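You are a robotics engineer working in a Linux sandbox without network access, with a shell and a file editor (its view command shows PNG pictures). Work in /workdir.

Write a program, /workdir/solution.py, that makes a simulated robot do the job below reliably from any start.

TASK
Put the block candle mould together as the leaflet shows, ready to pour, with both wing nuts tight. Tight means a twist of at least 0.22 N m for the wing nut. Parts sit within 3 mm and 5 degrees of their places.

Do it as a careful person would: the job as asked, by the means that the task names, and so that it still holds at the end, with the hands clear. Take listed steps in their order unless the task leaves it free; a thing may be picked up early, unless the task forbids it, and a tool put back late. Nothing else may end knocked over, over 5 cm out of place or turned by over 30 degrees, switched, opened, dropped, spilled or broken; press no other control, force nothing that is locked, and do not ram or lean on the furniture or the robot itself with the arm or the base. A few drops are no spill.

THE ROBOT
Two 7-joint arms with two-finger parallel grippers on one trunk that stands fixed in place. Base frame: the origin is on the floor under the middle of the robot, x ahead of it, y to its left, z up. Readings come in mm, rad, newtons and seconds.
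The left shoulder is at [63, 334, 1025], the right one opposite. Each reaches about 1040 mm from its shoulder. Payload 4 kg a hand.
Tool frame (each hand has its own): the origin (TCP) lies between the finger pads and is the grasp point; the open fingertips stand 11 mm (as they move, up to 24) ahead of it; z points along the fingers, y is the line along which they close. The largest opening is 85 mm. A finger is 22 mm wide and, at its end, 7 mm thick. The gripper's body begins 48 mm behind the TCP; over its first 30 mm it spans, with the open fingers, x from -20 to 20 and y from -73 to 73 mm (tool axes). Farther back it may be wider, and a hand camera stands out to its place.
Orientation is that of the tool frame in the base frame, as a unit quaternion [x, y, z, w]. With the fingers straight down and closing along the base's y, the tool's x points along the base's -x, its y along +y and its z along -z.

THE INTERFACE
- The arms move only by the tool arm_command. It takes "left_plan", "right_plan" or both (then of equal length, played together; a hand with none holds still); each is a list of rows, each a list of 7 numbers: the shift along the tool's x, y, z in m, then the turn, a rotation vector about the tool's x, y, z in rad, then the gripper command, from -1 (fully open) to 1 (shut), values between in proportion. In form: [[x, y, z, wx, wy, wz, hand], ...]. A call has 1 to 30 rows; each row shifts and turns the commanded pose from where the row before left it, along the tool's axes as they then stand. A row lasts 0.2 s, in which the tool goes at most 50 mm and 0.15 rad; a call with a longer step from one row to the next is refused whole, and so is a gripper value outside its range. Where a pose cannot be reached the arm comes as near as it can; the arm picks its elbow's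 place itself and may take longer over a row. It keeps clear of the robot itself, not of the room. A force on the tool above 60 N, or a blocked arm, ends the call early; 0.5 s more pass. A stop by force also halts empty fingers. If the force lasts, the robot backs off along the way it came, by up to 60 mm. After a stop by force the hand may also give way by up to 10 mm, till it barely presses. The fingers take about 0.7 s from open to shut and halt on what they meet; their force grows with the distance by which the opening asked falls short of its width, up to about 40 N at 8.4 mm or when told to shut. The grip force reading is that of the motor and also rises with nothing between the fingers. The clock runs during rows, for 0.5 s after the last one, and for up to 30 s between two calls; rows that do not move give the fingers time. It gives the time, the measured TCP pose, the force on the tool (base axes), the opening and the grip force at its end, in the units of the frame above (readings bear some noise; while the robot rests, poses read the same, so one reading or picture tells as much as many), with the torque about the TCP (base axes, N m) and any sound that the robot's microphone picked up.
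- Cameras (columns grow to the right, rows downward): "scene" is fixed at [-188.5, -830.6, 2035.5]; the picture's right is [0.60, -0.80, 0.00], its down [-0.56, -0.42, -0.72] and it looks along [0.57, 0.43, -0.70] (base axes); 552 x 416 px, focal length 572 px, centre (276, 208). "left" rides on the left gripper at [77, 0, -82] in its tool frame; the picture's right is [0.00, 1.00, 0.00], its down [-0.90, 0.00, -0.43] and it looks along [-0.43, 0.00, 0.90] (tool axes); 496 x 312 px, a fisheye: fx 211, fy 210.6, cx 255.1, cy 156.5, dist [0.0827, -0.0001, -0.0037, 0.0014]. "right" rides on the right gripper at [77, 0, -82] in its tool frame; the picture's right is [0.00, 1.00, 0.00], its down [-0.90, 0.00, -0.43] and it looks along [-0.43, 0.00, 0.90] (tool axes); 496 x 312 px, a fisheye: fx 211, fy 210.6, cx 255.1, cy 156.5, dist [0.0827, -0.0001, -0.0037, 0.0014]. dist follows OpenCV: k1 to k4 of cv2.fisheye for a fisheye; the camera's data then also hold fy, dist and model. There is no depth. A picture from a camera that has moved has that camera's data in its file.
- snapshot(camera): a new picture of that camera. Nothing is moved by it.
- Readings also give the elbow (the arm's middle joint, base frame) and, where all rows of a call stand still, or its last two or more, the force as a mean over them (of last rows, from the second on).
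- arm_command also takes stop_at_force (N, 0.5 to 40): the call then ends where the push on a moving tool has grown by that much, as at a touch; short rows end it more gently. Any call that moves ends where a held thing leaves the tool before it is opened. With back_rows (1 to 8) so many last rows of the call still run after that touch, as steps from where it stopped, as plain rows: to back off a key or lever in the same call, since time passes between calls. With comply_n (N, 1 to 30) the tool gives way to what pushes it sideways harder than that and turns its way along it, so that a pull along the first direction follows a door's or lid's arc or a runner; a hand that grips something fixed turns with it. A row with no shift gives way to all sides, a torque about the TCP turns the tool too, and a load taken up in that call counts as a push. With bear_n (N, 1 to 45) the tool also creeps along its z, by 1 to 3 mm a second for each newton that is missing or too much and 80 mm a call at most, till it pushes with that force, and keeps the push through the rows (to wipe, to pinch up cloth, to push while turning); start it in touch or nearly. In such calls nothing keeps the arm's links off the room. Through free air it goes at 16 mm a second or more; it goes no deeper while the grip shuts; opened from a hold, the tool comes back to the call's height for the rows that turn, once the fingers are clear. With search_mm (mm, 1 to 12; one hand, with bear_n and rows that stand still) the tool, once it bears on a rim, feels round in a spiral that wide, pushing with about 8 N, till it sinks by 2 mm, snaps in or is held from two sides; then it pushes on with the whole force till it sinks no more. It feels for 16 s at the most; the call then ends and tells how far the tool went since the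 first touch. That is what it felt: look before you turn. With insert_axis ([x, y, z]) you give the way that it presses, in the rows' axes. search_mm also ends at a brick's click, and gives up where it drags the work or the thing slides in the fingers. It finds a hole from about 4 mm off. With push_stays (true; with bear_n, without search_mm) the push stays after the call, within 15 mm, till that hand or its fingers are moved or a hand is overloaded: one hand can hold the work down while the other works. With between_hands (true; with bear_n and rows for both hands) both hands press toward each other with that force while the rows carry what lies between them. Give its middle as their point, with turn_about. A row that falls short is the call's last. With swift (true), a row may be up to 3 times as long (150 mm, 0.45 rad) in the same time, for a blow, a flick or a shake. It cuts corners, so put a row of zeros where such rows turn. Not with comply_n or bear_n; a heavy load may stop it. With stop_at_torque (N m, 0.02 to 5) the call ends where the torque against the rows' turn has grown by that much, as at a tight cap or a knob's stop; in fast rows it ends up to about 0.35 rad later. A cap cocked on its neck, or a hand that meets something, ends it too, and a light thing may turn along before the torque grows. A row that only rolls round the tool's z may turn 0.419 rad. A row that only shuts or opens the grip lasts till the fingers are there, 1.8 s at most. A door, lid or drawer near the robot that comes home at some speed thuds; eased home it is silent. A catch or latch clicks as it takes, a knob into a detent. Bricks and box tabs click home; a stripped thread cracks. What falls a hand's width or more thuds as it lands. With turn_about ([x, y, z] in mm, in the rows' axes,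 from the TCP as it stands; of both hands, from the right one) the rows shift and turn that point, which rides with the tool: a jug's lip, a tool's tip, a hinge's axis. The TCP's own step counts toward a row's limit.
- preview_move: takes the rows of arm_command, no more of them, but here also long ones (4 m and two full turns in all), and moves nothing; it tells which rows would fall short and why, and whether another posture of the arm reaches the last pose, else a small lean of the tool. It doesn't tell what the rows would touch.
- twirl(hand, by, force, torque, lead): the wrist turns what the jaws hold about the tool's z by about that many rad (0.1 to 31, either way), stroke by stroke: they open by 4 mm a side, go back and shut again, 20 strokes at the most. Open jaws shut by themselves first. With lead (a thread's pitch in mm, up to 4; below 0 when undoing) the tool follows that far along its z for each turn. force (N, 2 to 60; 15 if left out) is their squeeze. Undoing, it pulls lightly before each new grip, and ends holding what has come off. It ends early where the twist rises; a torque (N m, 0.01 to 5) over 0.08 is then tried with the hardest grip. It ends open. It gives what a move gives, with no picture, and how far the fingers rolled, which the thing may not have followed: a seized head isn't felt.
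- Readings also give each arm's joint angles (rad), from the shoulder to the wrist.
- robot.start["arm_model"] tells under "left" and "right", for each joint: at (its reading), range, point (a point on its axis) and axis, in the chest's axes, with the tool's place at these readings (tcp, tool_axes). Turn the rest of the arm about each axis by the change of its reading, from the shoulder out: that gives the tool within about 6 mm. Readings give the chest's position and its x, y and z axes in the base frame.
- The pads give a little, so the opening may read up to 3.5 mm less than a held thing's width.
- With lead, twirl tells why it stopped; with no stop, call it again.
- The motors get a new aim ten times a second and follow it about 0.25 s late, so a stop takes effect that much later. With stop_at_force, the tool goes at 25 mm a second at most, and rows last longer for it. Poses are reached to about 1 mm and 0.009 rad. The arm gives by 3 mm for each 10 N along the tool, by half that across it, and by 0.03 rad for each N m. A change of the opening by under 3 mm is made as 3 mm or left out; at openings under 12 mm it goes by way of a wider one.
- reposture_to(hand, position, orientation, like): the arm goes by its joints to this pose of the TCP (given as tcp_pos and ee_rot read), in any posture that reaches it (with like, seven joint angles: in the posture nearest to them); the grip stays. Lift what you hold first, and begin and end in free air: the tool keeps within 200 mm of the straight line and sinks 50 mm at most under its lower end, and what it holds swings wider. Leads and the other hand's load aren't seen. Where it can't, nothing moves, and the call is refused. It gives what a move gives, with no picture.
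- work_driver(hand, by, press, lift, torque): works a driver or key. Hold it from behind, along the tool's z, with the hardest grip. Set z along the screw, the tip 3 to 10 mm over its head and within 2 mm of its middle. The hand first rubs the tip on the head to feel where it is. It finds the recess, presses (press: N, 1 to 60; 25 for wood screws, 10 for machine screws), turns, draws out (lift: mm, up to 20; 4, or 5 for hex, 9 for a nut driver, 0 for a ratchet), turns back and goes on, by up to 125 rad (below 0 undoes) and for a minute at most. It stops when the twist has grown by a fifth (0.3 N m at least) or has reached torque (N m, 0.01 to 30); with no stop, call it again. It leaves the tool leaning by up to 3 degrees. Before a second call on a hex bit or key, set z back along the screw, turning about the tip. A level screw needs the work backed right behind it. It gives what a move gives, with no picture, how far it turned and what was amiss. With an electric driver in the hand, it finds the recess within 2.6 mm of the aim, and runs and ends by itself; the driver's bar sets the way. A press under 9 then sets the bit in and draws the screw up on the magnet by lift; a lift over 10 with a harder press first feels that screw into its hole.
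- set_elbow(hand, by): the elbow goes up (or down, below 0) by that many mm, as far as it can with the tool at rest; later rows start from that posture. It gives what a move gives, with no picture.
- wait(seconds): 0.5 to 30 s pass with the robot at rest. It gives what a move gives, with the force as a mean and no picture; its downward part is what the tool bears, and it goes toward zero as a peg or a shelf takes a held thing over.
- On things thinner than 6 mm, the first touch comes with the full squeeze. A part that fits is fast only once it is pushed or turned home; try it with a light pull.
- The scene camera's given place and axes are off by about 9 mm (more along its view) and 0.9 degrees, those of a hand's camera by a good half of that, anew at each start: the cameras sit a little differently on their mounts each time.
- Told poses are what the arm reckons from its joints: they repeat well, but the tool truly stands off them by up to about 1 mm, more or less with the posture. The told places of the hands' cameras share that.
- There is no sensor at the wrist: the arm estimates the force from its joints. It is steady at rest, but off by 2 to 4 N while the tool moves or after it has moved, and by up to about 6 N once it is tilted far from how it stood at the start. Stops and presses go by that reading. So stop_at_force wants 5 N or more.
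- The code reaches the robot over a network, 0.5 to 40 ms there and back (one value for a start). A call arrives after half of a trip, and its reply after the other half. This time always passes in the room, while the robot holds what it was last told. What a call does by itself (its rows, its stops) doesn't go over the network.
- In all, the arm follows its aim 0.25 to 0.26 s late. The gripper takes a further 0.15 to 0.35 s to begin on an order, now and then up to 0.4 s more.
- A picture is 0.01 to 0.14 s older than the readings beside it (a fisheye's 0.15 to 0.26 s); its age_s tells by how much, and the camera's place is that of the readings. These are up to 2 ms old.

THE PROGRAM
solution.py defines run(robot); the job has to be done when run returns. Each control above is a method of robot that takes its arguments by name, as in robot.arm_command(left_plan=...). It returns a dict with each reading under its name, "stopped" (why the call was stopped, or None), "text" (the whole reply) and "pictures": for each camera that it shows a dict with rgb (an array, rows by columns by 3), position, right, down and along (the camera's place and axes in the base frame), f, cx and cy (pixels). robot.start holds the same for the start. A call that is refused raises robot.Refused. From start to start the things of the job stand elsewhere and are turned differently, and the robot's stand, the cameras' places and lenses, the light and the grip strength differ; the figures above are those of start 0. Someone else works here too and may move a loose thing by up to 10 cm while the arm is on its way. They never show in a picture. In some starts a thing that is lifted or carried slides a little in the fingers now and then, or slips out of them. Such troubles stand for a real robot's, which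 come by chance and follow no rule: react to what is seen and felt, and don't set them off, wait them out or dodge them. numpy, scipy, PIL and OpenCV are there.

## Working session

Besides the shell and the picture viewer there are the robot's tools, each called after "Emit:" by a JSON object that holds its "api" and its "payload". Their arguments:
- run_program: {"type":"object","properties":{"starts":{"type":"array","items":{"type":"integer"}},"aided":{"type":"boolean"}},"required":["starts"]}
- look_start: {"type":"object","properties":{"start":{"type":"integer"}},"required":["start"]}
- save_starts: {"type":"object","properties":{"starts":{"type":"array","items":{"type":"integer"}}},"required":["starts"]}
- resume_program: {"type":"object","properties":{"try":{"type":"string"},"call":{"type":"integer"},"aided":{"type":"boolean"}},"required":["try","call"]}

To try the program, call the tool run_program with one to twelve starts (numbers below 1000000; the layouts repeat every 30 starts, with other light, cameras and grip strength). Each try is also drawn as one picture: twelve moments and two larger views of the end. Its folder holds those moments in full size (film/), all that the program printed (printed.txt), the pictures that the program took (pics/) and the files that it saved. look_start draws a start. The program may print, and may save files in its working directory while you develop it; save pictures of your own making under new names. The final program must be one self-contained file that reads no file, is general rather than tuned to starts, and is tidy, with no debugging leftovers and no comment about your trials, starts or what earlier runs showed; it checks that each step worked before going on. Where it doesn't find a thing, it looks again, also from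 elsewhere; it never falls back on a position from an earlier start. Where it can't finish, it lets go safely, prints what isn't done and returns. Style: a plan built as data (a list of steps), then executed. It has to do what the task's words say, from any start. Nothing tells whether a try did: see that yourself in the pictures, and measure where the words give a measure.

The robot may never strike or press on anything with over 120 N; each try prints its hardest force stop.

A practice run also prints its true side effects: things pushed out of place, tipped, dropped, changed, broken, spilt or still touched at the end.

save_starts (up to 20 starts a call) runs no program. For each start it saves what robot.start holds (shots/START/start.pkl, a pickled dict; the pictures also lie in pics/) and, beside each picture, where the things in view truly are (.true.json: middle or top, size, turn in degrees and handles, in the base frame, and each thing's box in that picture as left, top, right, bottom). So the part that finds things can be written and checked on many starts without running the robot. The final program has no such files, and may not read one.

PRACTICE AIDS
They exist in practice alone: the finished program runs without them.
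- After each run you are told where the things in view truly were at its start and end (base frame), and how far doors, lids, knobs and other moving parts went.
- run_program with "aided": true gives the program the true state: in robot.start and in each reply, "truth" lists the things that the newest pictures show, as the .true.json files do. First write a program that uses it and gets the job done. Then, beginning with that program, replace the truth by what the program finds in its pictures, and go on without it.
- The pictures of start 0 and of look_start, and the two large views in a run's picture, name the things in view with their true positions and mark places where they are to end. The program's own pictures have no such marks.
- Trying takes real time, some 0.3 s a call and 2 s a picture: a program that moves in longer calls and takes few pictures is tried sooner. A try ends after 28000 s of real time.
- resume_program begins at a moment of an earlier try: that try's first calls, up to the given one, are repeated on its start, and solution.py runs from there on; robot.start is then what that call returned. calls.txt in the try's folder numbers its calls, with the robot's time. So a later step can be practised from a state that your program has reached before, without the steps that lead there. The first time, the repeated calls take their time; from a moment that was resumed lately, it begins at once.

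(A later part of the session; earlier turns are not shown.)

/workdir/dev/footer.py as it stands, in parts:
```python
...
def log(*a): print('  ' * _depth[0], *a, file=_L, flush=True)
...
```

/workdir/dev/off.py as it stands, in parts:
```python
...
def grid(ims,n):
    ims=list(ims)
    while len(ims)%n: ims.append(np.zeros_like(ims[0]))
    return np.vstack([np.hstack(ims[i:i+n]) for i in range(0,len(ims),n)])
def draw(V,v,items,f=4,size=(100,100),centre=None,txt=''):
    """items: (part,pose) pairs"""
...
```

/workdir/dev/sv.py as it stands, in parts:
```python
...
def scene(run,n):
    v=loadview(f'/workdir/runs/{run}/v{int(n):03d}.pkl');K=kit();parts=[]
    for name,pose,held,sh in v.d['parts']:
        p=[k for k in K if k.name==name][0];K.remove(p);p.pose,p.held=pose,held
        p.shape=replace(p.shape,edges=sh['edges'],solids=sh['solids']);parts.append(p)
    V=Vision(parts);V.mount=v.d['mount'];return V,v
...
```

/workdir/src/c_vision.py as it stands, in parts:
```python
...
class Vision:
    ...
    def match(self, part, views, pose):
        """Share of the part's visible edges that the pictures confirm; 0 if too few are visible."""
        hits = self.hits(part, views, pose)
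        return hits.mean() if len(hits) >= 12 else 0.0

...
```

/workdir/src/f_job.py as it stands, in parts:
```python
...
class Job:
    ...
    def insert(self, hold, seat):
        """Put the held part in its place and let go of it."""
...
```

Emit:
{"api": "run_program", "payload": {"starts": [11,12,15,16,17,19,20,21,23,24,25,26], "aided": true}}

```text
start 11: the program ran to its end; ended at 380 s after 267 calls; force stops 0; side effects: mould half1 on the floor; picture: runs/026_start11/film.png
truly, at the start (base frame, mm): mould base middle [657.0, -229.0, 967.0], turned -84.0 degrees; mould seal middle [639.0, -51.0, 906.0], turned -120.0 degrees; mould half middle [669.0, 45.0, 945.0], turned -73.0 degrees; mould half middle [571.0, 156.0, 945.0], turned 108.0 degrees; wide clamp band middle [544.0, -78.0, 907.0], turned -106.0 degrees; narrow clamp band middle [554.0, 45.0, 907.0], turned -120.0 degrees; mould bridge middle [587.0, -454.0, 921.0], turned -90.0 degrees; wick pin middle [726.0, -404.0, 968.0], turned -90.0 degrees; filling funnel middle [727.0, -493.0, 963.0], turned -90.0 degrees; wing nut middle [651.0, -409.0, 918.0], turned -98.0 degrees; wing nut middle [652.0, -499.0, 918.0], turned -82.0 degrees
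truly, at the end (base frame, mm): mould base middle [657.0, -229.0, 967.0], turned -84.0 degrees; mould seal middle [647.0, -108.0, 914.0], turned -107.0 degrees; mould half middle [685.0, -25.0, 913.0], turned 105.0 degrees; mould half middle [-89.0, 1136.0, 14.0], turned -18.0 degrees; wide clamp band middle [528.0, -40.0, 907.0], turned -105.0 degrees; narrow clamp band middle [555.0, 62.0, 907.0], turned -99.0 degrees; mould bridge middle [586.0, -455.0, 921.0], turned -91.0 degrees; wick pin middle [536.0, -334.0, 904.0], turned 115.0 degrees; filling funnel middle [723.0, -429.0, 958.0], turned -111.0 degrees; wing nut middle [651.0, -409.0, 918.0], turned -117.0 degrees; wing nut middle [651.0, -498.0, 918.0], turned -83.0 degrees; fittings rack middle [656.0, -453.0, 922.0], turned -90.0 degrees
truly, parts that move: top black chest drawer slides from 0 (shut) to 353 (open) mm: 0 at the start, 0 to 0 on the way, 0 at the end; second black chest drawer slides from 0 (shut) to 353 (open) mm: 0 at the start, 0 to 0 on the way, 0 at the end
The mould is ready to pour.

start 12: the program ran to its end; ended at 381 s after 265 calls; force stops 0; side effects: none; picture: runs/026_start12/film.png
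truly, at the start (base frame, mm): mould base middle [626.0, -197.0, 967.0], turned -91.0 degrees; mould seal middle [622.0, -34.0, 906.0], turned -93.0 degrees; mould half middle [661.0, 80.0, 945.0], turned -80.0 degrees; mould half middle [655.0, 169.0, 945.0], turned 87.0 degrees; wide clamp band middle [550.0, -54.0, 907.0], turned -90.0 degrees; narrow clamp band middle [590.0, 116.0, 907.0], turned -91.0 degrees; mould bridge middle [602.0, -442.0, 921.0], turned -92.0 degrees; wick pin middle [744.0, -398.0, 968.0], turned -92.0 degrees; filling funnel middle [740.0, -488.0, 963.0], turned -92.0 degrees; wing nut middle [669.0, -400.0, 918.0], turned -100.0 degrees; wing nut middle [665.0, -490.0, 918.0], turned -84.0 degrees; leaflet middle [804.0, 73.0, 1033.0], turned -89.0 degrees
truly, at the end (base frame, mm): mould base middle [626.0, -197.0, 967.0], turned -91.0 degrees; mould seal middle [622.0, -25.0, 906.0], turned -96.0 degrees; mould half middle [657.0, 145.0, 913.0], turned -7.0 degrees; mould half middle [659.0, 187.0, 945.0], turned 66.0 degrees; wide clamp band middle [577.0, -126.0, 919.0], turned -95.0 degrees; narrow clamp band middle [597.0, 97.0, 907.0], turned -168.0 degrees; mould bridge middle [603.0, -442.0, 921.0], turned -93.0 degrees; wick pin middle [745.0, -398.0, 968.0], turned -137.0 degrees; filling funnel middle [732.0, -458.0, 957.0], turned -87.0 degrees; wing nut middle [669.0, -400.0, 918.0], turned -99.0 degrees; wing nut middle [665.0, -490.0, 918.0], turned -86.0 degrees; fittings rack middle [672.0, -445.0, 922.0], turned -92.0 degrees
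truly, parts that move: top black chest drawer slides from 0 (shut) to 353 (open) mm: 0 at the start, 0 to 0 on the way, 0 at the end; second black chest drawer slides from 0 (shut) to 353 (open) mm: 0 at the start, 0 to 0 on the way, 0 at the end
The mould is ready to pour.

start 15: the program ran to its end; ended at 400 s after 279 calls; force stops 0; side effects: none; picture: runs/026_start15/film.png
truly, at the start (base frame, mm): mould base middle [623.0, -233.0, 967.0], turned -93.0 degrees; mould seal middle [650.0, -57.0, 906.0], turned -93.0 degrees; mould half middle [643.0, 39.0, 945.0], turned -73.0 degrees; mould half middle [647.0, 113.0, 945.0], turned 120.0 degrees; wide clamp band middle [556.0, -67.0, 907.0], turned -95.0 degrees; narrow clamp band middle [552.0, 126.0, 907.0], turned -74.0 degrees; mould bridge middle [571.0, -486.0, 921.0], turned -73.0 degrees; wick pin middle [691.0, -398.0, 968.0], turned -73.0 degrees; filling funnel middle [717.0, -484.0, 963.0], turned -73.0 degrees; wing nut middle [621.0, -424.0, 918.0], turned -81.0 degrees; wing nut middle [646.0, -510.0, 918.0], turned -65.0 degrees; leaflet middle [806.0, 22.0, 1033.0], turned -87.0 degrees; fittings rack middle [638.0, -466.0, 922.0], turned -73.0 degrees
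truly, at the end (base frame, mm): mould base middle [623.0, -233.0, 967.0], turned -93.0 degrees; mould seal middle [645.0, -59.0, 906.0], turned -89.0 degrees; mould half middle [646.0, 39.0, 945.0], turned -73.0 degrees; mould half middle [647.0, 107.0, 945.0], turned 116.0 degrees; wide clamp band middle [561.0, -83.0, 907.0], turned -96.0 degrees; narrow clamp band middle [550.0, 135.0, 907.0], turned -67.0 degrees; mould bridge middle [572.0, -487.0, 921.0], turned -72.0 degrees; wick pin middle [562.0, -330.0, 904.0], turned -85.0 degrees; filling funnel middle [705.0, -448.0, 958.0], turned -77.0 degrees; wing nut middle [590.0, -428.0, 915.0], turned -59.0 degrees; wing nut middle [631.0, -506.0, 914.0], turned -60.0 degrees; fittings rack middle [638.0, -466.0, 922.0], turned -73.0 degrees
truly, parts that move: top black chest drawer slides from 0 (shut) to 353 (open) mm: 0 at the start, 0 to 0 on the way, 0 at the end; second black chest drawer slides from 0 (shut) to 353 (open) mm: 0 at the start, 0 to 0 on the way, 0 at the end
The mould is ready to pour.

start 16: the program ran to its end; ended at 429 s after 307 calls; force stops 0; side effects: mould band wide on the floor; mould half1 was dropped, not set down; mould half0 was dropped, not set down; mould bridge was dropped, not set down; picture: runs/026_start16/film.png
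truly, at the start (base frame, mm): mould base middle [616.0, -218.0, 967.0], turned -102.0 degrees; mould seal middle [647.0, -58.0, 906.0], turned -87.0 degrees; mould half middle [634.0, 43.0, 945.0], turned -88.0 degrees; mould half middle [636.0, 135.0, 945.0], turned 120.0 degrees; wide clamp band middle [540.0, -42.0, 907.0], turned -88.0 degrees; narrow clamp band middle [554.0, 41.0, 907.0], turned -71.0 degrees; mould bridge middle [559.0, -471.0, 921.0], turned -95.0 degrees; wick pin middle [703.0, -434.0, 968.0], turned -95.0 degrees; filling funnel middle [696.0, -523.0, 963.0], turned -95.0 degrees; wing nut middle [628.0, -432.0, 918.0], turned -103.0 degrees; wing nut middle [620.0, -521.0, 918.0], turned -87.0 degrees; fittings rack middle [629.0, -477.0, 922.0], turned -95.0 degrees; leaflet middle [806.0, -8.0, 1033.0], turned -89.0 degrees
truly, at the end (base frame, mm): mould base middle [616.0, -218.0, 967.0], turned -102.0 degrees; mould seal middle [648.0, -102.0, 906.0], turned -109.0 degrees; mould half middle [571.0, -33.0, 913.0], turned 114.0 degrees; mould half middle [521.0, -125.0, 913.0], turned 49.0 degrees; wide clamp band middle [448.0, 327.0, 7.0], turned -107.0 degrees; narrow clamp band middle [565.0, -147.0, 920.0], turned -134.0 degrees; mould bridge middle [571.0, -472.0, 921.0], turned -115.0 degrees; wick pin middle [704.0, -433.0, 968.0], turned -146.0 degrees; filling funnel middle [695.0, -523.0, 963.0], turned -89.0 degrees; wing nut middle [628.0, -432.0, 918.0], turned -106.0 degrees; wing nut middle [601.0, -521.0, 914.0], turned -92.0 degrees; fittings rack middle [629.0, -477.0, 922.0], turned -95.0 degrees
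truly, parts that move: top black chest drawer slides from 0 (shut) to 353 (open) mm: 0 at the start, 0 to 0 on the way, 0 at the end; second black chest drawer slides from 0 (shut) to 353 (open) mm: 0 at the start, 0 to 0 on the way, 0 at the end; window handle turns from 0 (shut) to 90 (open) degrees: 0 at the start, 0 to 0 on the way, 0 at the end
The mould is ready to pour.

start 17: the program ran to its end; ended at 420 s after 281 calls; force stops 0; side effects: none; picture: runs/026_start17/film.png
truly, at the start (base frame, mm): mould base middle [612.0, -222.0, 967.0], turned -99.0 degrees; mould seal middle [650.0, -78.0, 906.0], turned -92.0 degrees; mould half middle [650.0, 43.0, 945.0], turned -78.0 degrees; mould half middle [624.0, 98.0, 945.0], turned 88.0 degrees; wide clamp band middle [549.0, -50.0, 907.0], turned -118.0 degrees; narrow clamp band middle [569.0, 38.0, 907.0], turned -95.0 degrees; mould bridge middle [583.0, -446.0, 921.0], turned -98.0 degrees; wick pin middle [728.0, -416.0, 968.0], turned -98.0 degrees; filling funnel middle [716.0, -505.0, 963.0], turned -98.0 degrees; wing nut middle [653.0, -410.0, 918.0], turned -106.0 degrees; wing nut middle [641.0, -500.0, 918.0], turned -90.0 degrees
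truly, at the end (base frame, mm): mould base middle [612.0, -222.0, 967.0], turned -99.0 degrees; mould seal middle [664.0, -62.0, 906.0], turned -91.0 degrees; mould half middle [544.0, -106.0, 922.0], turned -67.0 degrees; mould half middle [622.0, 96.0, 945.0], turned 87.0 degrees; wide clamp band middle [544.0, -32.0, 907.0], turned -125.0 degrees; narrow clamp band middle [567.0, 35.0, 907.0], turned -95.0 degrees; mould bridge middle [579.0, -445.0, 921.0], turned -89.0 degrees; wick pin middle [699.0, -429.0, 945.0], turned -88.0 degrees; filling funnel middle [716.0, -505.0, 963.0], turned -96.0 degrees; wing nut middle [659.0, -346.0, 910.0], turned 16.0 degrees; wing nut middle [641.0, -500.0, 918.0], turned -88.0 degrees; fittings rack middle [652.0, -456.0, 922.0], turned -98.0 degrees
truly, parts that move: top black chest drawer slides from 0 (shut) to 353 (open) mm: 0 at the start, 0 to 0 on the way, 0 at the end; second black chest drawer slides from 0 (shut) to 353 (open) mm: 0 at the start, 0 to 0 on the way, 0 at the end
The mould is ready to pour.

start 19: the program ran to its end; ended at 414 s after 289 calls; force stops 0; side effects: none; picture: runs/026_start19/film.png
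truly, at the start (base frame, mm): mould base middle [635.0, -208.0, 967.0], turned -94.0 degrees; mould seal middle [655.0, -18.0, 906.0], turned -80.0 degrees; mould half middle [625.0, 79.0, 945.0], turned -81.0 degrees; mould half middle [591.0, 160.0, 945.0], turned 124.0 degrees; wide clamp band middle [553.0, -51.0, 907.0], turned -100.0 degrees; narrow clamp band middle [549.0, 62.0, 907.0], turned -105.0 degrees; mould bridge middle [610.0, -450.0, 921.0], turned -82.0 degrees; wick pin middle [741.0, -381.0, 968.0], turned -82.0 degrees; filling funnel middle [754.0, -469.0, 963.0], turned -82.0 degrees; wing nut middle [668.0, -396.0, 918.0], turned -90.0 degrees; wing nut middle [681.0, -485.0, 918.0], turned -74.0 degrees; leaflet middle [821.0, 75.0, 1033.0], turned -86.0 degrees
truly, at the end (base frame, mm): mould base middle [635.0, -208.0, 967.0], turned -94.0 degrees; mould seal middle [707.0, -92.0, 906.0], turned -88.0 degrees; mould half middle [639.0, -35.0, 913.0], turned 118.0 degrees; mould half middle [581.0, -80.0, 913.0], turned -146.0 degrees; wide clamp band middle [540.0, -149.0, 907.0], turned -43.0 degrees; narrow clamp band middle [560.0, 62.0, 907.0], turned -83.0 degrees; mould bridge middle [609.0, -450.0, 921.0], turned -80.0 degrees; wick pin middle [742.0, -380.0, 968.0], turned -60.0 degrees; filling funnel middle [754.0, -470.0, 963.0], turned -88.0 degrees; wing nut middle [680.0, -117.0, 919.0], turned -164.0 degrees; wing nut middle [680.0, -486.0, 918.0], turned -72.0 degrees; fittings rack middle [679.0, -440.0, 922.0], turned -82.0 degrees
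truly, parts that move: top black chest drawer slides from 0 (shut) to 353 (open) mm: 0 at the start, 0 to 0 on the way, 0 at the end; second black chest drawer slides from 0 (shut) to 353 (open) mm: 0 at the start, 0 to 0 on the way, 0 at the end
The mould is ready to pour.

start 20: the program ran to its end; ended at 404 s after 280 calls; force stops 0; side effects: none; picture: runs/026_start20/film.png
truly, at the start (base frame, mm): mould base middle [622.0, -227.0, 967.0], turned -77.0 degrees; mould seal middle [677.0, -28.0, 906.0], turned -86.0 degrees; mould half middle [671.0, 50.0, 945.0], turned -110.0 degrees; mould half middle [639.0, 150.0, 945.0], turned 68.0 degrees; wide clamp band middle [560.0, -18.0, 907.0], turned -100.0 degrees; narrow clamp band middle [536.0, 126.0, 907.0], turned -76.0 degrees; mould bridge middle [570.0, -477.0, 921.0], turned -101.0 degrees; wick pin middle [717.0, -456.0, 968.0], turned -101.0 degrees; filling funnel middle [700.0, -544.0, 963.0], turned -101.0 degrees; wing nut middle [643.0, -445.0, 918.0], turned -109.0 degrees; wing nut middle [625.0, -534.0, 918.0], turned -93.0 degrees; leaflet middle [825.0, 84.0, 1033.0], turned -88.0 degrees; fittings rack middle [639.0, -491.0, 922.0], turned -101.0 degrees
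truly, at the end (base frame, mm): mould base middle [622.0, -227.0, 967.0], turned -77.0 degrees; mould seal middle [656.0, -146.0, 919.0], turned -62.0 degrees; mould half middle [592.0, -128.0, 924.0], turned -77.0 degrees; mould half middle [625.0, 125.0, 945.0], turned 69.0 degrees; wide clamp band middle [554.0, -18.0, 907.0], turned -110.0 degrees; narrow clamp band middle [537.0, 139.0, 907.0], turned -75.0 degrees; mould bridge middle [582.0, -403.0, 917.0], turned -94.0 degrees; wick pin middle [716.0, -455.0, 968.0], turned -116.0 degrees; filling funnel middle [700.0, -543.0, 963.0], turned -100.0 degrees; wing nut middle [643.0, -445.0, 918.0], turned -113.0 degrees; wing nut middle [625.0, -534.0, 918.0], turned -95.0 degrees; fittings rack middle [639.0, -491.0, 922.0], turned -101.0 degrees
truly, parts that move: top black chest drawer slides from 0 (shut) to 353 (open) mm: 0 at the start, 0 to 0 on the way, 0 at the end; second black chest drawer slides from 0 (shut) to 353 (open) mm: 0 at the start, 0 to 0 on the way, 0 at the end
The mould is ready to pour.

start 21: the program ran to its end; ended at 421 s after 311 calls; force stops 0; side effects: mould band wide on the floor; picture: runs/026_start21/film.png
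truly, at the start (base frame, mm): mould base middle [653.0, -240.0, 967.0], turned -89.0 degrees; mould seal middle [536.0, -177.0, 906.0], turned -83.0 degrees; mould half middle [640.0, 21.0, 945.0], turned -76.0 degrees; mould half middle [642.0, 152.0, 945.0], turned 99.0 degrees; wide clamp band middle [550.0, -80.0, 907.0], turned -77.0 degrees; narrow clamp band middle [574.0, 105.0, 907.0], turned -85.0 degrees; mould bridge middle [566.0, -450.0, 921.0], turned -88.0 degrees; wick pin middle [704.0, -395.0, 968.0], turned -88.0 degrees; filling funnel middle [708.0, -484.0, 963.0], turned -88.0 degrees; wing nut middle [630.0, -402.0, 918.0], turned -96.0 degrees; wing nut middle [633.0, -492.0, 918.0], turned -80.0 degrees
truly, at the end (base frame, mm): mould base middle [653.0, -240.0, 967.0], turned -89.0 degrees; mould seal middle [527.0, -197.0, 906.0], turned -88.0 degrees; mould half middle [507.0, -89.0, 922.0], turned -80.0 degrees; mould half middle [587.0, 203.0, 913.0], turned -62.0 degrees; wide clamp band middle [248.0, -655.0, 7.0], turned -173.0 degrees; narrow clamp band middle [577.0, 108.0, 907.0], turned -85.0 degrees; mould bridge middle [565.0, -449.0, 921.0], turned -90.0 degrees; wick pin middle [755.0, -443.0, 904.0], turned -172.0 degrees; filling funnel middle [707.0, -485.0, 963.0], turned -92.0 degrees; wing nut middle [629.0, -402.0, 918.0], turned -112.0 degrees; wing nut middle [633.0, -493.0, 918.0], turned -81.0 degrees; fittings rack middle [636.0, -447.0, 922.0], turned -88.0 degrees
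truly, parts that move: top black chest drawer slides from 0 (shut) to 353 (open) mm: 0 at the start, 0 to 0 on the way, 0 at the end; second black chest drawer slides from 0 (shut) to 353 (open) mm: 0 at the start, 0 to 0 on the way, 0 at the end; window handle turns from 0 (shut) to 90 (open) degrees: 0 at the start, 0 to 0 on the way, 0 at the end
The mould is ready to pour.

start 23: the program ran to its end; ended at 417 s after 287 calls; force stops 0; side effects: none; picture: runs/026_start23/film.png
truly, at the start (base frame, mm): mould base middle [624.0, -205.0, 967.0], turned -80.0 degrees; mould seal middle [665.0, -34.0, 906.0], turned -89.0 degrees; mould half middle [647.0, 42.0, 945.0], turned -70.0 degrees; mould half middle [633.0, 172.0, 945.0], turned 93.0 degrees; wide clamp band middle [567.0, -49.0, 907.0], turned -97.0 degrees; narrow clamp band middle [539.0, 124.0, 907.0], turned -78.0 degrees; mould bridge middle [608.0, -503.0, 921.0], turned -85.0 degrees; wick pin middle [743.0, -442.0, 968.0], turned -85.0 degrees; filling funnel middle [751.0, -531.0, 963.0], turned -85.0 degrees; wing nut middle [669.0, -453.0, 918.0], turned -93.0 degrees; wing nut middle [677.0, -542.0, 918.0], turned -77.0 degrees; fittings rack middle [678.0, -497.0, 922.0], turned -85.0 degrees; leaflet middle [825.0, 91.0, 1033.0], turned -90.0 degrees
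truly, at the end (base frame, mm): mould base middle [624.0, -205.0, 967.0], turned -80.0 degrees; mould seal middle [612.0, -87.0, 906.0], turned -80.0 degrees; mould half middle [708.0, -110.0, 913.0], turned 99.0 degrees; mould half middle [617.0, 234.0, 913.0], turned -88.0 degrees; wide clamp band middle [565.0, -46.0, 913.0], turned -102.0 degrees; narrow clamp band middle [537.0, 110.0, 907.0], turned -69.0 degrees; mould bridge middle [609.0, -503.0, 921.0], turned -82.0 degrees; wick pin middle [743.0, -442.0, 968.0], turned -52.0 degrees; filling funnel middle [751.0, -531.0, 963.0], turned -92.0 degrees; wing nut middle [670.0, -453.0, 918.0], turned -94.0 degrees; wing nut middle [677.0, -543.0, 918.0], turned -78.0 degrees; fittings rack middle [678.0, -497.0, 922.0], turned -85.0 degrees
truly, parts that move: top black chest drawer slides from 0 (shut) to 353 (open) mm: 0 at the start, 0 to 0 on the way, 0 at the end; second black chest drawer slides from 0 (shut) to 353 (open) mm: 0 at the start, 0 to 0 on the way, 0 at the end; window handle turns from 0 (shut) to 90 (open) degrees: 0 at the start, 0 to 0 on the way, 0 at the end
The mould is ready to pour.

start 24: the program ran to its end; ended at 387 s after 265 calls; force stops 0; side effects: none; picture: runs/026_start24/film.png
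truly, at the start (base frame, mm): mould base middle [620.0, -212.0, 967.0], turned -92.0 degrees; mould seal middle [645.0, -59.0, 906.0], turned -93.0 degrees; mould half middle [639.0, 71.0, 945.0], turned -78.0 degrees; mould half middle [619.0, 165.0, 945.0], turned 110.0 degrees; wide clamp band middle [552.0, -51.0, 907.0], turned -124.0 degrees; narrow clamp band middle [536.0, 48.0, 907.0], turned -82.0 degrees; mould bridge middle [596.0, -463.0, 921.0], turned -79.0 degrees; wick pin middle [723.0, -388.0, 968.0], turned -79.0 degrees; filling funnel middle [741.0, -476.0, 963.0], turned -79.0 degrees; wing nut middle [651.0, -406.0, 918.0], turned -87.0 degrees; wing nut middle [668.0, -495.0, 918.0], turned -71.0 degrees
truly, at the end (base frame, mm): mould base middle [620.0, -212.0, 967.0], turned -92.0 degrees; mould seal middle [645.0, -61.0, 906.0], turned -93.0 degrees; mould half middle [624.0, -162.0, 961.0], turned -87.0 degrees; mould half middle [594.0, 232.0, 913.0], turned -70.0 degrees; wide clamp band middle [608.0, 23.0, 907.0], turned -126.0 degrees; narrow clamp band middle [516.0, 35.0, 907.0], turned -49.0 degrees; mould bridge middle [613.0, -396.0, 917.0], turned -74.0 degrees; wick pin middle [594.0, -233.0, 920.0], turned 43.0 degrees; filling funnel middle [740.0, -456.0, 958.0], turned -72.0 degrees; wing nut middle [652.0, -407.0, 918.0], turned -94.0 degrees; wing nut middle [628.0, -500.0, 914.0], turned -88.0 degrees; fittings rack middle [664.0, -450.0, 922.0], turned -79.0 degrees
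truly, parts that move: top black chest drawer slides from 0 (shut) to 353 (open) mm: 0 at the start, 0 to 0 on the way, 0 at the end; second black chest drawer slides from 0 (shut) to 353 (open) mm: 0 at the start, 0 to 0 on the way, 0 at the end; window handle turns from 0 (shut) to 90 (open) degrees: 0 at the start, 0 to 0 on the way, 0 at the end
The mould is ready to pour.

start 25: the program ran to its end; ended at 364 s after 244 calls; force stops 0; side effects: none; picture: runs/026_start25/film.png
truly, at the start (base frame, mm): mould base middle [629.0, -224.0, 967.0], turned -92.0 degrees; mould seal middle [649.0, -69.0, 906.0], turned -87.0 degrees; mould half middle [675.0, 45.0, 945.0], turned -72.0 degrees; mould half middle [656.0, 151.0, 945.0], turned 112.0 degrees; wide clamp band middle [561.0, -29.0, 907.0], turned -82.0 degrees; narrow clamp band middle [542.0, 58.0, 907.0], turned -108.0 degrees; mould bridge middle [564.0, -480.0, 921.0], turned -105.0 degrees; wick pin middle [712.0, -469.0, 968.0], turned -105.0 degrees; filling funnel middle [688.0, -556.0, 963.0], turned -105.0 degrees; wing nut middle [639.0, -454.0, 918.0], turned -113.0 degrees; wing nut middle [615.0, -541.0, 918.0], turned -97.0 degrees; fittings rack middle [632.0, -498.0, 922.0], turned -105.0 degrees
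truly, at the end (base frame, mm): mould base middle [629.0, -224.0, 967.0], turned -92.0 degrees; mould seal middle [624.0, -15.0, 906.0], turned -86.0 degrees; mould half middle [689.0, 121.0, 913.0], turned -65.0 degrees; mould half middle [643.0, 179.0, 945.0], turned 47.0 degrees; wide clamp band middle [568.0, -17.0, 907.0], turned -83.0 degrees; narrow clamp band middle [541.0, 57.0, 907.0], turned -108.0 degrees; mould bridge middle [567.0, -481.0, 921.0], turned -106.0 degrees; wick pin middle [713.0, -469.0, 968.0], turned -94.0 degrees; filling funnel middle [688.0, -556.0, 963.0], turned -106.0 degrees; wing nut middle [638.0, -453.0, 918.0], turned -113.0 degrees; wing nut middle [700.0, -232.0, 910.0], turned 109.0 degrees; fittings rack middle [631.0, -499.0, 922.0], turned -105.0 degrees
truly, parts that move: top black chest drawer slides from 0 (shut) to 353 (open) mm: 0 at the start, 0 to 0 on the way, 0 at the end; second black chest drawer slides from 0 (shut) to 353 (open) mm: 0 at the start, 0 to 0 on the way, 0 at the end
The mould is ready to pour.

start 26: the program ran to its end; ended at 408 s after 285 calls; force stops 0; side effects: none; picture: runs/026_start26/film.png
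truly, at the start (base frame, mm): mould base middle [631.0, -211.0, 967.0], turned -97.0 degrees; mould seal middle [662.0, -53.0, 906.0], turned -85.0 degrees; mould half middle [648.0, 34.0, 945.0], turned -86.0 degrees; mould half middle [555.0, 164.0, 945.0], turned 90.0 degrees; wide clamp band middle [567.0, 7.0, 907.0], turned -83.0 degrees; narrow clamp band middle [539.0, 90.0, 907.0], turned -89.0 degrees; mould bridge middle [619.0, -480.0, 921.0], turned -75.0 degrees; wick pin middle [741.0, -396.0, 968.0], turned -75.0 degrees; filling funnel middle [765.0, -482.0, 963.0], turned -75.0 degrees; wing nut middle [670.0, -420.0, 918.0], turned -83.0 degrees; wing nut middle [694.0, -506.0, 918.0], turned -67.0 degrees; fittings rack middle [687.0, -462.0, 922.0], turned -75.0 degrees
truly, at the end (base frame, mm): mould base middle [631.0, -211.0, 967.0], turned -97.0 degrees; mould seal middle [640.0, -18.0, 906.0], turned 115.0 degrees; mould half middle [687.0, 176.0, 913.0], turned -82.0 degrees; mould half middle [555.0, 164.0, 945.0], turned 90.0 degrees; wide clamp band middle [560.0, 10.0, 907.0], turned -83.0 degrees; narrow clamp band middle [542.0, 93.0, 907.0], turned -87.0 degrees; mould bridge middle [618.0, -471.0, 921.0], turned -76.0 degrees; wick pin middle [798.0, -393.0, 927.0], turned -46.0 degrees; filling funnel middle [666.0, -339.0, 918.0], turned -37.0 degrees; wing nut middle [574.0, -310.0, 906.0], turned 73.0 degrees; wing nut middle [693.0, -507.0, 918.0], turned -69.0 degrees; fittings rack middle [687.0, -462.0, 922.0], turned -75.0 degrees
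truly, parts that move: top black chest drawer slides from 0 (shut) to 353 (open) mm: 0 at the start, 0 to 0 on the way, 0 at the end; second black chest drawer slides from 0 (shut) to 353 (open) mm: 0 at the start, 0 to 0 on the way, 0 at the end
The mould is ready to pour.
```

```bash
cd /workdir && cat > dev/t11.py <<'EOF'
import re,glob,collections,numpy as np
R=collections.defaultdict(list)
for f in sorted(glob.glob('runs/026_*/log.txt')):
    cur=None
    for l in open(f):
        m=re.match(r'\s*DROP (.*) from \[(.*)\] origin \[(.*)\] first (\d+)',l)
        if m: cur=dict(run=f.split('/')[1][9:],name=m[1],at=np.array(m[2].split(),float),o=np.array(m[3].split(),float),n=int(m[4]),L=[]);R[m[1]].append(cur)
        m=re.match(r'\s*LANDS .* \[(.*)\] (\S+) tilt (\d+) \[(.*)\]',l)
        if m: cur['L'].append((np.array(eval(m[1])),float(m[2]),int(m[3]),eval(m[4])))
        if 'TROUBLE' in l or 'NOHOLD' in l: print(f,l.strip())
for k,v in R.items():
    print('==',k)
    for d in sorted(v,key=lambda d:d['at'][2]-d['o'][2]):
        if not d['L']: print(d['run'],d['n'],'h%.0f'%(d['at']-d['o'])[2],'unseen');continue
        c,y,t,ft=min(d['L'],key=lambda L:np.hypot(*(L[0]-d['at'])[:2]))
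        print(d['run'],d['n'],'h%.0f'%(d['at']-d['o'])[2],'away%.0f'%np.hypot(*(d['at']-d['o'])[:2]),'-> d%.0f'%np.hypot(*(c-d['at'])[:2]),'z',c[2],'tilt',t,end=' | ')
    print()
EOF
python3 dev/t11.py
```

```text
runs/026_start12/log.txt NOHOLD half
runs/026_start16/log.txt TROUBLE wide band the wide band can't be found
runs/026_start21/log.txt TROUBLE wide band the wide band can't be found
runs/026_start25/log.txt NOHOLD half
== seal
24 13 h36 away0 -> d4 z 906.0 tilt 0 | 15 13 h60 away0 -> d7 z 906.0 tilt 0 | 12 13 h119 away0 -> d10 z 906.0 tilt 0 | 21 13 h119 away0 -> d22 z 906.0 tilt 0 | 26 13 h119 away0 -> d43 z 920.0 tilt 153 | 17 13 h131 away0 -> d21 z 906.0 tilt 0 | 11 13 h155 away36 -> d21 z 914.0 tilt 12 | 16 13 h155 away41 -> d9 z 906.0 tilt 0 | 19 13 h155 away76 -> d57 z 906.0 tilt 180 | 20 13 h155 away104 -> d20 z 919.0 tilt 21 | 23 13 h155 away49 -> d30 z 921.0 tilt 2 | 
== half
15 18 h24 away0 -> d10 z 945.0 tilt 0 | 26 18 h36 away0 -> d10 z 945.0 tilt 0 | 20 23 h72 away25 -> d11 z 945.0 tilt 0 | 23 23 h72 away18 -> d92 z 913.0 tilt 94 | 15 23 h83 away0 -> d16 z 945.0 tilt 0 | 21 23 h83 away7 -> d87 z 913.0 tilt 94 | 19 23 h107 away0 -> d129 z 913.0 tilt 94 | 24 23 h107 away0 -> d86 z 913.0 tilt 94 | 17 23 h119 away1 -> d13 z 945.0 tilt 0 | 16 23 h131 away0 -> d109 z 913.0 tilt 94 | 20 18 h131 away30 -> d106 z 945.0 tilt 0 | 23 18 h131 away0 -> d117 z 945.0 tilt 0 | 11 18 h143 away0 -> d86 z 913.0 tilt 94 | 21 18 h143 away0 -> d117 z 945.0 tilt 0 | 11 23 h155 away0 -> d199 z 913.0 tilt 94 | 12 18 h155 away7 -> d57 z 913.0 tilt 94 | 16 18 h155 away195 -> d96 z 913.0 tilt 94 | 17 18 h155 away120 -> d100 z 922.0 tilt 94 | 19 18 h155 away80 -> d20 z 945.0 tilt 0 | 24 18 h155 away222 -> d26 z 961.0 tilt 0 | 25 16 h155 away0 -> d66 z 913.0 tilt 94 | 26 24 h155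 away0 -> d132 z 913.0 tilt 94 | 
== narrow band
25 27 h24 away0 -> d1 z 907.0 tilt 0 | 17 34 h36 away0 -> d3 z 907.0 tilt 0 | 11 31 h60 away0 -> d17 z 907.0 tilt 0 | 26 34 h60 away0 -> d5 z 907.0 tilt 0 | 21 44 h83 away0 -> d4 z 907.0 tilt 0 | 20 33 h108 away0 -> d12 z 907.0 tilt 0 | 12 30 h131 away0 -> d19 z 907.0 tilt 180 | 15 33 h131 away0 -> d9 z 907.0 tilt 0 | 19 35 h131 away0 -> d10 z 907.0 tilt 0 | 16 45 h155 away203 -> d34 z 920.0 tilt 158 | 23 33 h155 away0 -> d13 z 907.0 tilt 0 | 24 31 h155 away0 -> d26 z 907.0 tilt 0 | 
== bridge
15 38 h23 away0 -> d0 z 921.0 tilt 0 | 19 40 h23 away0 -> d1 z 921.0 tilt 0 | 21 49 h81 away0 -> d0 z 921.0 tilt 0 | 11 36 h93 away0 -> d1 z 921.0 tilt 0 | 17 39 h93 away0 -> d4 z 921.0 tilt 0 | 23 38 h104 away0 -> d1 z 921.0 tilt 0 | 25 32 h104 away0 -> d2 z 921.0 tilt 0 | 24 36 h127 away0 -> d69 z 917.0 tilt 22 | 12 35 h139 away0 -> d1 z 921.0 tilt 0 | 16 50 h139 away0 -> d10 z 921.0 tilt 0 | 20 38 h139 away74 -> d4 z 917.0 tilt 8 | 26 39 h139 away0 -> d11 z 921.0 tilt 0 | 
== nut
17 44 h23 away0 -> d2 z 918.0 tilt 0 | 25 42 h23 away0 -> d2 z 918.0 tilt 0 | 20 43 h34 away0 -> d1 z 918.0 tilt 0 | 20 48 h34 away0 -> d1 z 918.0 tilt 0 | 24 46 h34 away0 -> d1 z 918.0 tilt 0 | 16 60 h45 away0 -> d0 z 918.0 tilt 0 | 11 41 h57 away0 -> d1 z 918.0 tilt 0 | 11 46 h57 away0 -> d0 z 918.0 tilt 0 | 21 59 h57 away0 -> d1 z 918.0 tilt 0 | 23 48 h57 away0 -> d1 z 918.0 tilt 0 | 26 44 h68 away0 -> d0 z 918.0 tilt 0 | 16 55 h79 away0 -> d19 z 914.0 tilt 115 | 23 43 h79 away0 -> d1 z 918.0 tilt 0 | 12 40 h90 away0 -> d0 z 918.0 tilt 0 | 12 45 h90 away0 -> d0 z 918.0 tilt 0 | 21 54 h90 away0 -> d2 z 918.0 tilt 0 | 15 48 h113 away0 -> d31 z 915.0 tilt 90 | 19 45 h113 away0 -> d2 z 918.0 tilt 0 | 24 41 h124 away0 -> d41 z 914.0 tilt 115 | 17 49 h136 away0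 -> d65 z 910.0 tilt 0 | 15 43 h147 away0 -> d17 z 914.0 tilt 115 | 19 50 h147 away186 -> d100 z 919.0 tilt 89 | 25 37 h147 away170 -> d85 z 918.0 tilt 0 | 26 49 h147 away112 -> d85 z 906.0 tilt 115 | 
== pin
12 50 h36 away0 -> d3 z 968.0 tilt 1 | 19 55 h36 away0 -> d2 z 968.0 tilt 2 | 20 53 h36 away0 -> d1 z 968.0 tilt 2 | 25 47 h36 away0 -> d2 z 968.0 tilt 1 | 11 51 h59 away0 -> d59 z 960.0 tilt 24 | 17 54 h95 away0 -> d31 z 945.0 tilt 83 | 26 54 h95 away0 -> d58 z 927.0 tilt 113 | 16 65 h107 away0 -> d2 z 968.0 tilt 2 | 15 53 h131 away0 -> d146 z 904.0 tilt 88 | 21 64 h143 away0 -> d71 z 904.0 tilt 88 | 23 53 h143 away0 -> d1 z 968.0 tilt 1 | 24 51 h143 away0 -> d202 z 920.0 tilt 88 | 
== funnel
17 59 h23 away0 -> d0 z 963.0 tilt 0 | 16 70 h34 away0 -> d0 z 963.0 tilt 0 | 20 58 h34 away0 -> d0 z 963.0 tilt 0 | 21 69 h34 away0 -> d1 z 963.0 tilt 0 | 19 60 h45 away0 -> d1 z 963.0 tilt 0 | 23 58 h57 away0 -> d1 z 963.0 tilt 0 | 25 52 h91 away0 -> d0 z 963.0 tilt 0 | 24 56 h102 away0 -> d19 z 958.0 tilt 71 | 11 57 h125 away144 -> d90 z 958.0 tilt 71 | 12 55 h125 away0 -> d31 z 957.0 tilt 71 | 15 58 h125 away0 -> d38 z 958.0 tilt 71 | 26 59 h125 away183 -> d22 z 918.0 tilt 63 | 
== wide band
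23 28 h48 away0 -> d4 z 913.0 tilt 14 | 17 29 h72 away0 -> d3 z 907.0 tilt 0 | 19 29 h84 away0 -> d1 z 907.0 tilt 0 | 20 28 h95 away0 -> d7 z 907.0 tilt 0 | 26 29 h107 away0 -> d7 z 907.0 tilt 0 | 12 24 h155 away64 -> d15 z 919.0 tilt 20 | 15 28 h155 away0 -> d17 z 907.0 tilt 0 | 25 22 h155 away0 -> d14 z 907.0 tilt 0 | 
```

```bash
cd /workdir; sed -n '/=== step 3 /,/=== step 5 /p' runs/025_start9/log.txt | grep -v '>sight\|>update\|>locate\|base True' | sed "s/  */ /g" | cut -c1-140 | head -48
```

```text
 === step 3 call 76 t131.1
 >put half [call 76 t131.1]
 >take half w2.8 at(21.6, 0) lean25 c7.6 [call 76 t131.1]
 view 17 call 79 [ 657.3 60.7 1070.3] j [ 0.7 0.8 0. 0.7 0.3 1.3 -0.8]
 at [665.85 81.97 900. -92.36 0. ] TRUE [665.5 81.24 900. -92. ] tilt 0
 = False
 view 18 call 84 [ 657.3 60.9 1033.4] j [ 0.7 0.8 0. 0.8 0.3 1.2 -0.8]
 = True [665.57 82.12 900. -91.5 0. ] w 2.7 TRUE [665.5 81.24 900. -92. ] tilt 0
 >insert half w2.8 at(21.6, 0) lean25 c7.6 [call 87 t144.7]
 >aim half w2.8 at(21.6, 0) lean25 c7.6 [call 87 t144.7]
 view 19 call 90 [ 635.5 -255.9 1158.3] j [ 0.2 0.3 0. 1.2 0.1 1.2 -0.2]
 load [ 643.63 -234.69 1053.72 -89.47 0.28] m0.82 inhand [ 20.65 -8.14 104.69] TRUE [ 642.75 -234.75 1053. -89. ] tilt 0
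 view 20 call 94 [ 636.4 -253.6 1040.6] j [ 0.2 0.4 0. 1.5 0.1 0.8 -0.2]
 load [ 647.14 -234. 936.17 -89.84 0.29] m0.65 inhand [ 19.99 -11.12 104.32] TRUE [ 643. -232.75 936. -90. ] tilt 1
 view 21 call 99 [ 633.2 -253.1 1040.2] j [ 0.2 0.4 0. 1.5 0.1 0.8 -0.2]
 load [ 648.09 -233.06 931.81 -89.34 0.03] m0.62 inhand [ 19.82 -15.14 108.39] TRUE [ 640.75 -231.75 935. -89. ] tilt 0
 view 22 call 102 [ 629. -253.3 1043.9] j [ 0.2 0.3 0. 1.5 0.1 0.8 -0.2]
 load [ 643.6 -233.16 935.34 -89.36 0.04] m0.56 inhand [ 19.9 -14.86 108.57] TRUE [ 635.75 -231.75 939. -89. ] tilt 0
 = True
 >lower half w2.8 at(21.6, 0) lean25 c7.6 [call 102 t164.1]
 play {'stop_at_force': 6} [ 629.2 -249.3 1036.3] yaw1 f [2.0, 1.4, 1.0] T -0.08 w 2.7 stopped in row 8 (right hand): the force []
 = False
 >aim half w2.8 at(21.6, 0) lean25 c7.6 [call 112 t176.1]
 view 23 call 115 [ 629.9 -253.6 1164.1] j [ 0.2 0.3 0. 1.2 0.1 1.2 -0.2]
 load [ 644.13 -233.4 1055.34 -89.42 0.28] m0.71 inhand [ 20.15 -14.95 108.67] TRUE [ 636.75 -232.75 1059. -89. ] tilt 0
 view 24 call 119 [ 629.2 -252.2 1045.2] j [ 0.2 0.3 0. 1.5 0.1 0.8 -0.2]
 load [ 643.54 -232.15 936.39 -89.43 0.17] m0.57 inhand [ 19.96 -14.84 108.76] TRUE [ 635.75 -230.75 940. -89. ] tilt 0
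 = True
 >lower half w2.8 at(21.6, 0) lean25 c7.6 [call 119 t185.8]
 play {'stop_at_force': 6} [ 630.1 -248.9 1036.3] yaw1 f [1.8, 0.3, 1.0] T -0.07 w 2.7 stopped in row 6 (right hand): the force []
 play {'stop_at_force': 6} [ 631.2 -249.1 1036.5] yaw1 f [2.0, -0.3, 1.1] T -0.05 w 2.7 stopped in row 5 (right hand): the force []
 play {'stop_at_force': 6} [ 630.5 -247.8 1036.3] yaw1 f [1.1, 1.1, 0.9] T -0.14 w 2.7 stopped in row 6 (right hand): the force []
 play {'stop_at_force': 6} [ 628.7 -248.7 1036.5] yaw1 f [1.0, 1.4, 0.2] T -0.12 w 2.7 stopped in row 6 (right hand): the force []
 play {'stop_at_force': 6} [ 629.3 -249. 1036.3] yaw1 f [2.0, 0.9, 1.6] T -0.16 w 2.7 stopped in row 5 (right hand): the force []
 play {'stop_at_force': 6} [ 629.6 -250.2 1036.3] yaw1 f [1.9, 0.9, 0.5] T -0.08 w 2.7 stopped in row 5 (right hand): the force []
 play {'stop_at_force': 6} [ 629.9 -249.1 1036.3] yaw1 f [2.7, 0.2, 0.9] T -0.09 w 2.7 stopped in row 5 (right hand): the force []
 = False
 >aim half w2.8 at(21.6, 0) lean25 c7.6 [call 165 t233.2]
 view 25 call 168 [ 630.5 -252.8 1162.6] j [ 0.2 0.3 0. 1.2 0.1 1.2 -0.2]
 load [ 644.99 -231.85 1053.75 -89.27 0.31] m0.64 inhand [ 20.2 -14.61 108.98] TRUE [ 637.75 -230.75 1058. -89. ] tilt 0
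 view 26 call 172 [ 630.5 -252.8 1045.7] j [ 0.2 0.3 0. 1.5 0.1 0.8 -0.2]
 load [ 645.75 -232.89 936.87 -89.72 0.2 ] m0.60 inhand [ 19.95 -14.98 108.86] TRUE [ 638. -231.75 941. -90. ] tilt 1
 = True
 >lower half w2.8 at(21.6, 0) lean25 c7.6 [call 172 t243.5]
 play {'stop_at_force': 6} [ 629.3 -250.1 1036.5] yaw1 f [1.6, 1.1, 1.6] T -0.14 w 2.7 stopped in row 7 (right hand): the force []
 = False
 >aim half w2.8 at(21.6, 0) lean25 c7.6 [call 182 t255.2]
 view 27 call 185 [ 629.1 -252.8 1163.8] j [ 0.2 0.3 0. 1.2 0.1 1.2 -0.2]
```

```bash
cd /workdir && cat > dev/t12.py <<'EOF'
import sys;sys.path.insert(0,'/workdir/dev')
from sv import *
run=sys.argv[1];ims=[]
for n in sys.argv[2:]:
    if '_' in n: run=n;continue
    V,v=scene(run,n);p=[p for p in V.parts if p.held][0]
    ims+= [draw(V,v,[],5,(70,90),(255,215),f'{n}'),draw(V,v,[(p,p.pose)],5,(70,90),(255,215),f'{n}')]
cv2.imwrite('view/a.png',grid(ims,4))
EOF
python3 dev/t12.py 025_start9 19 20 21 025_start8 20
```

```text
(no output)
```

View /workdir/view/a.png

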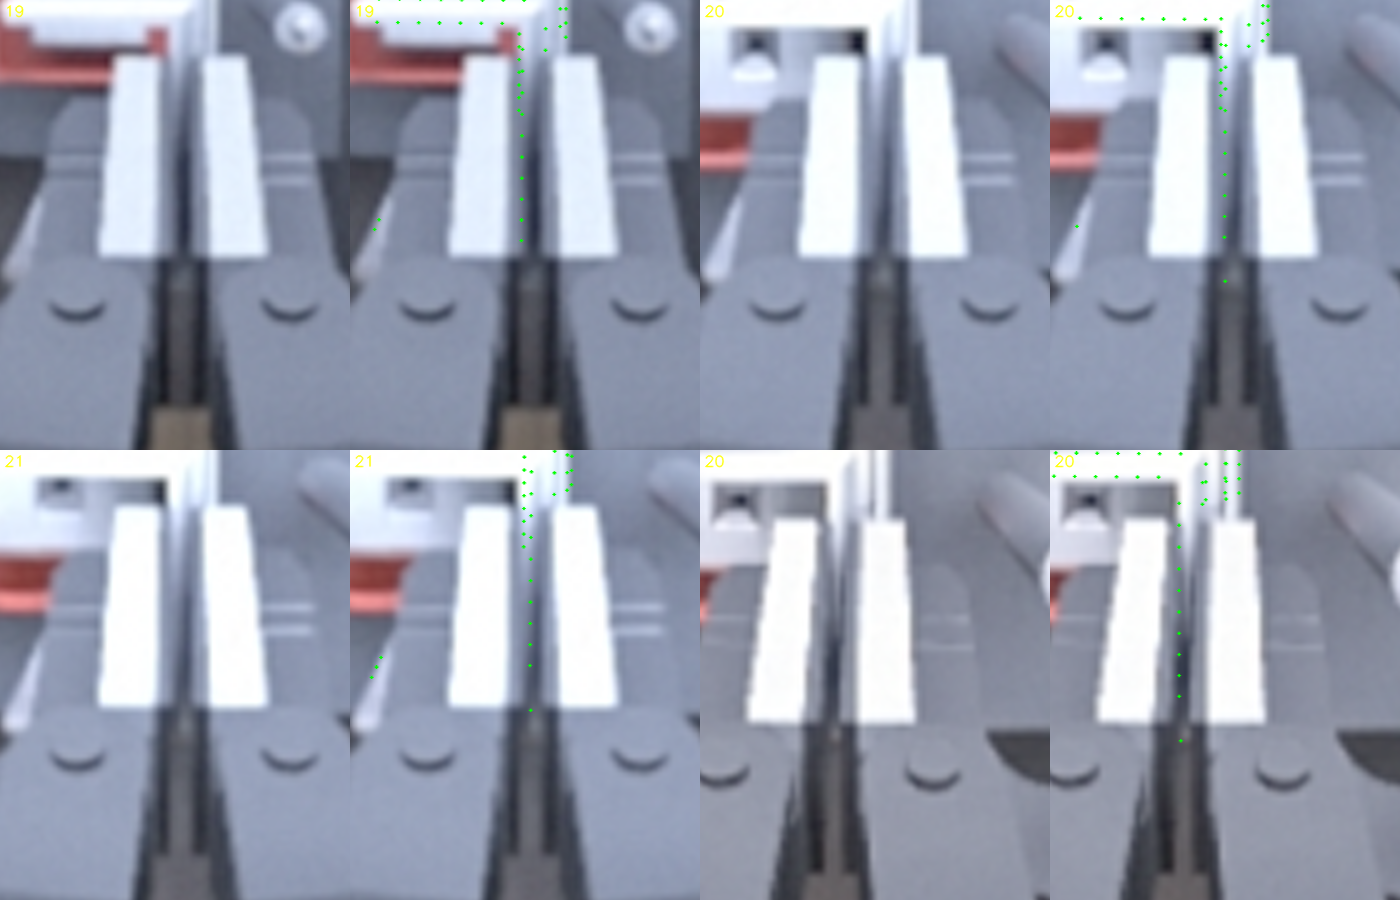

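```bash
cd /workdir && sed -i 's/(70,90),(255,215)/(70,60),(245,170)/g' dev/t12.py && python3 dev/t12.py 025_start9 19 20 21 025_start8 19 20 21
```

```text
(no output)
```

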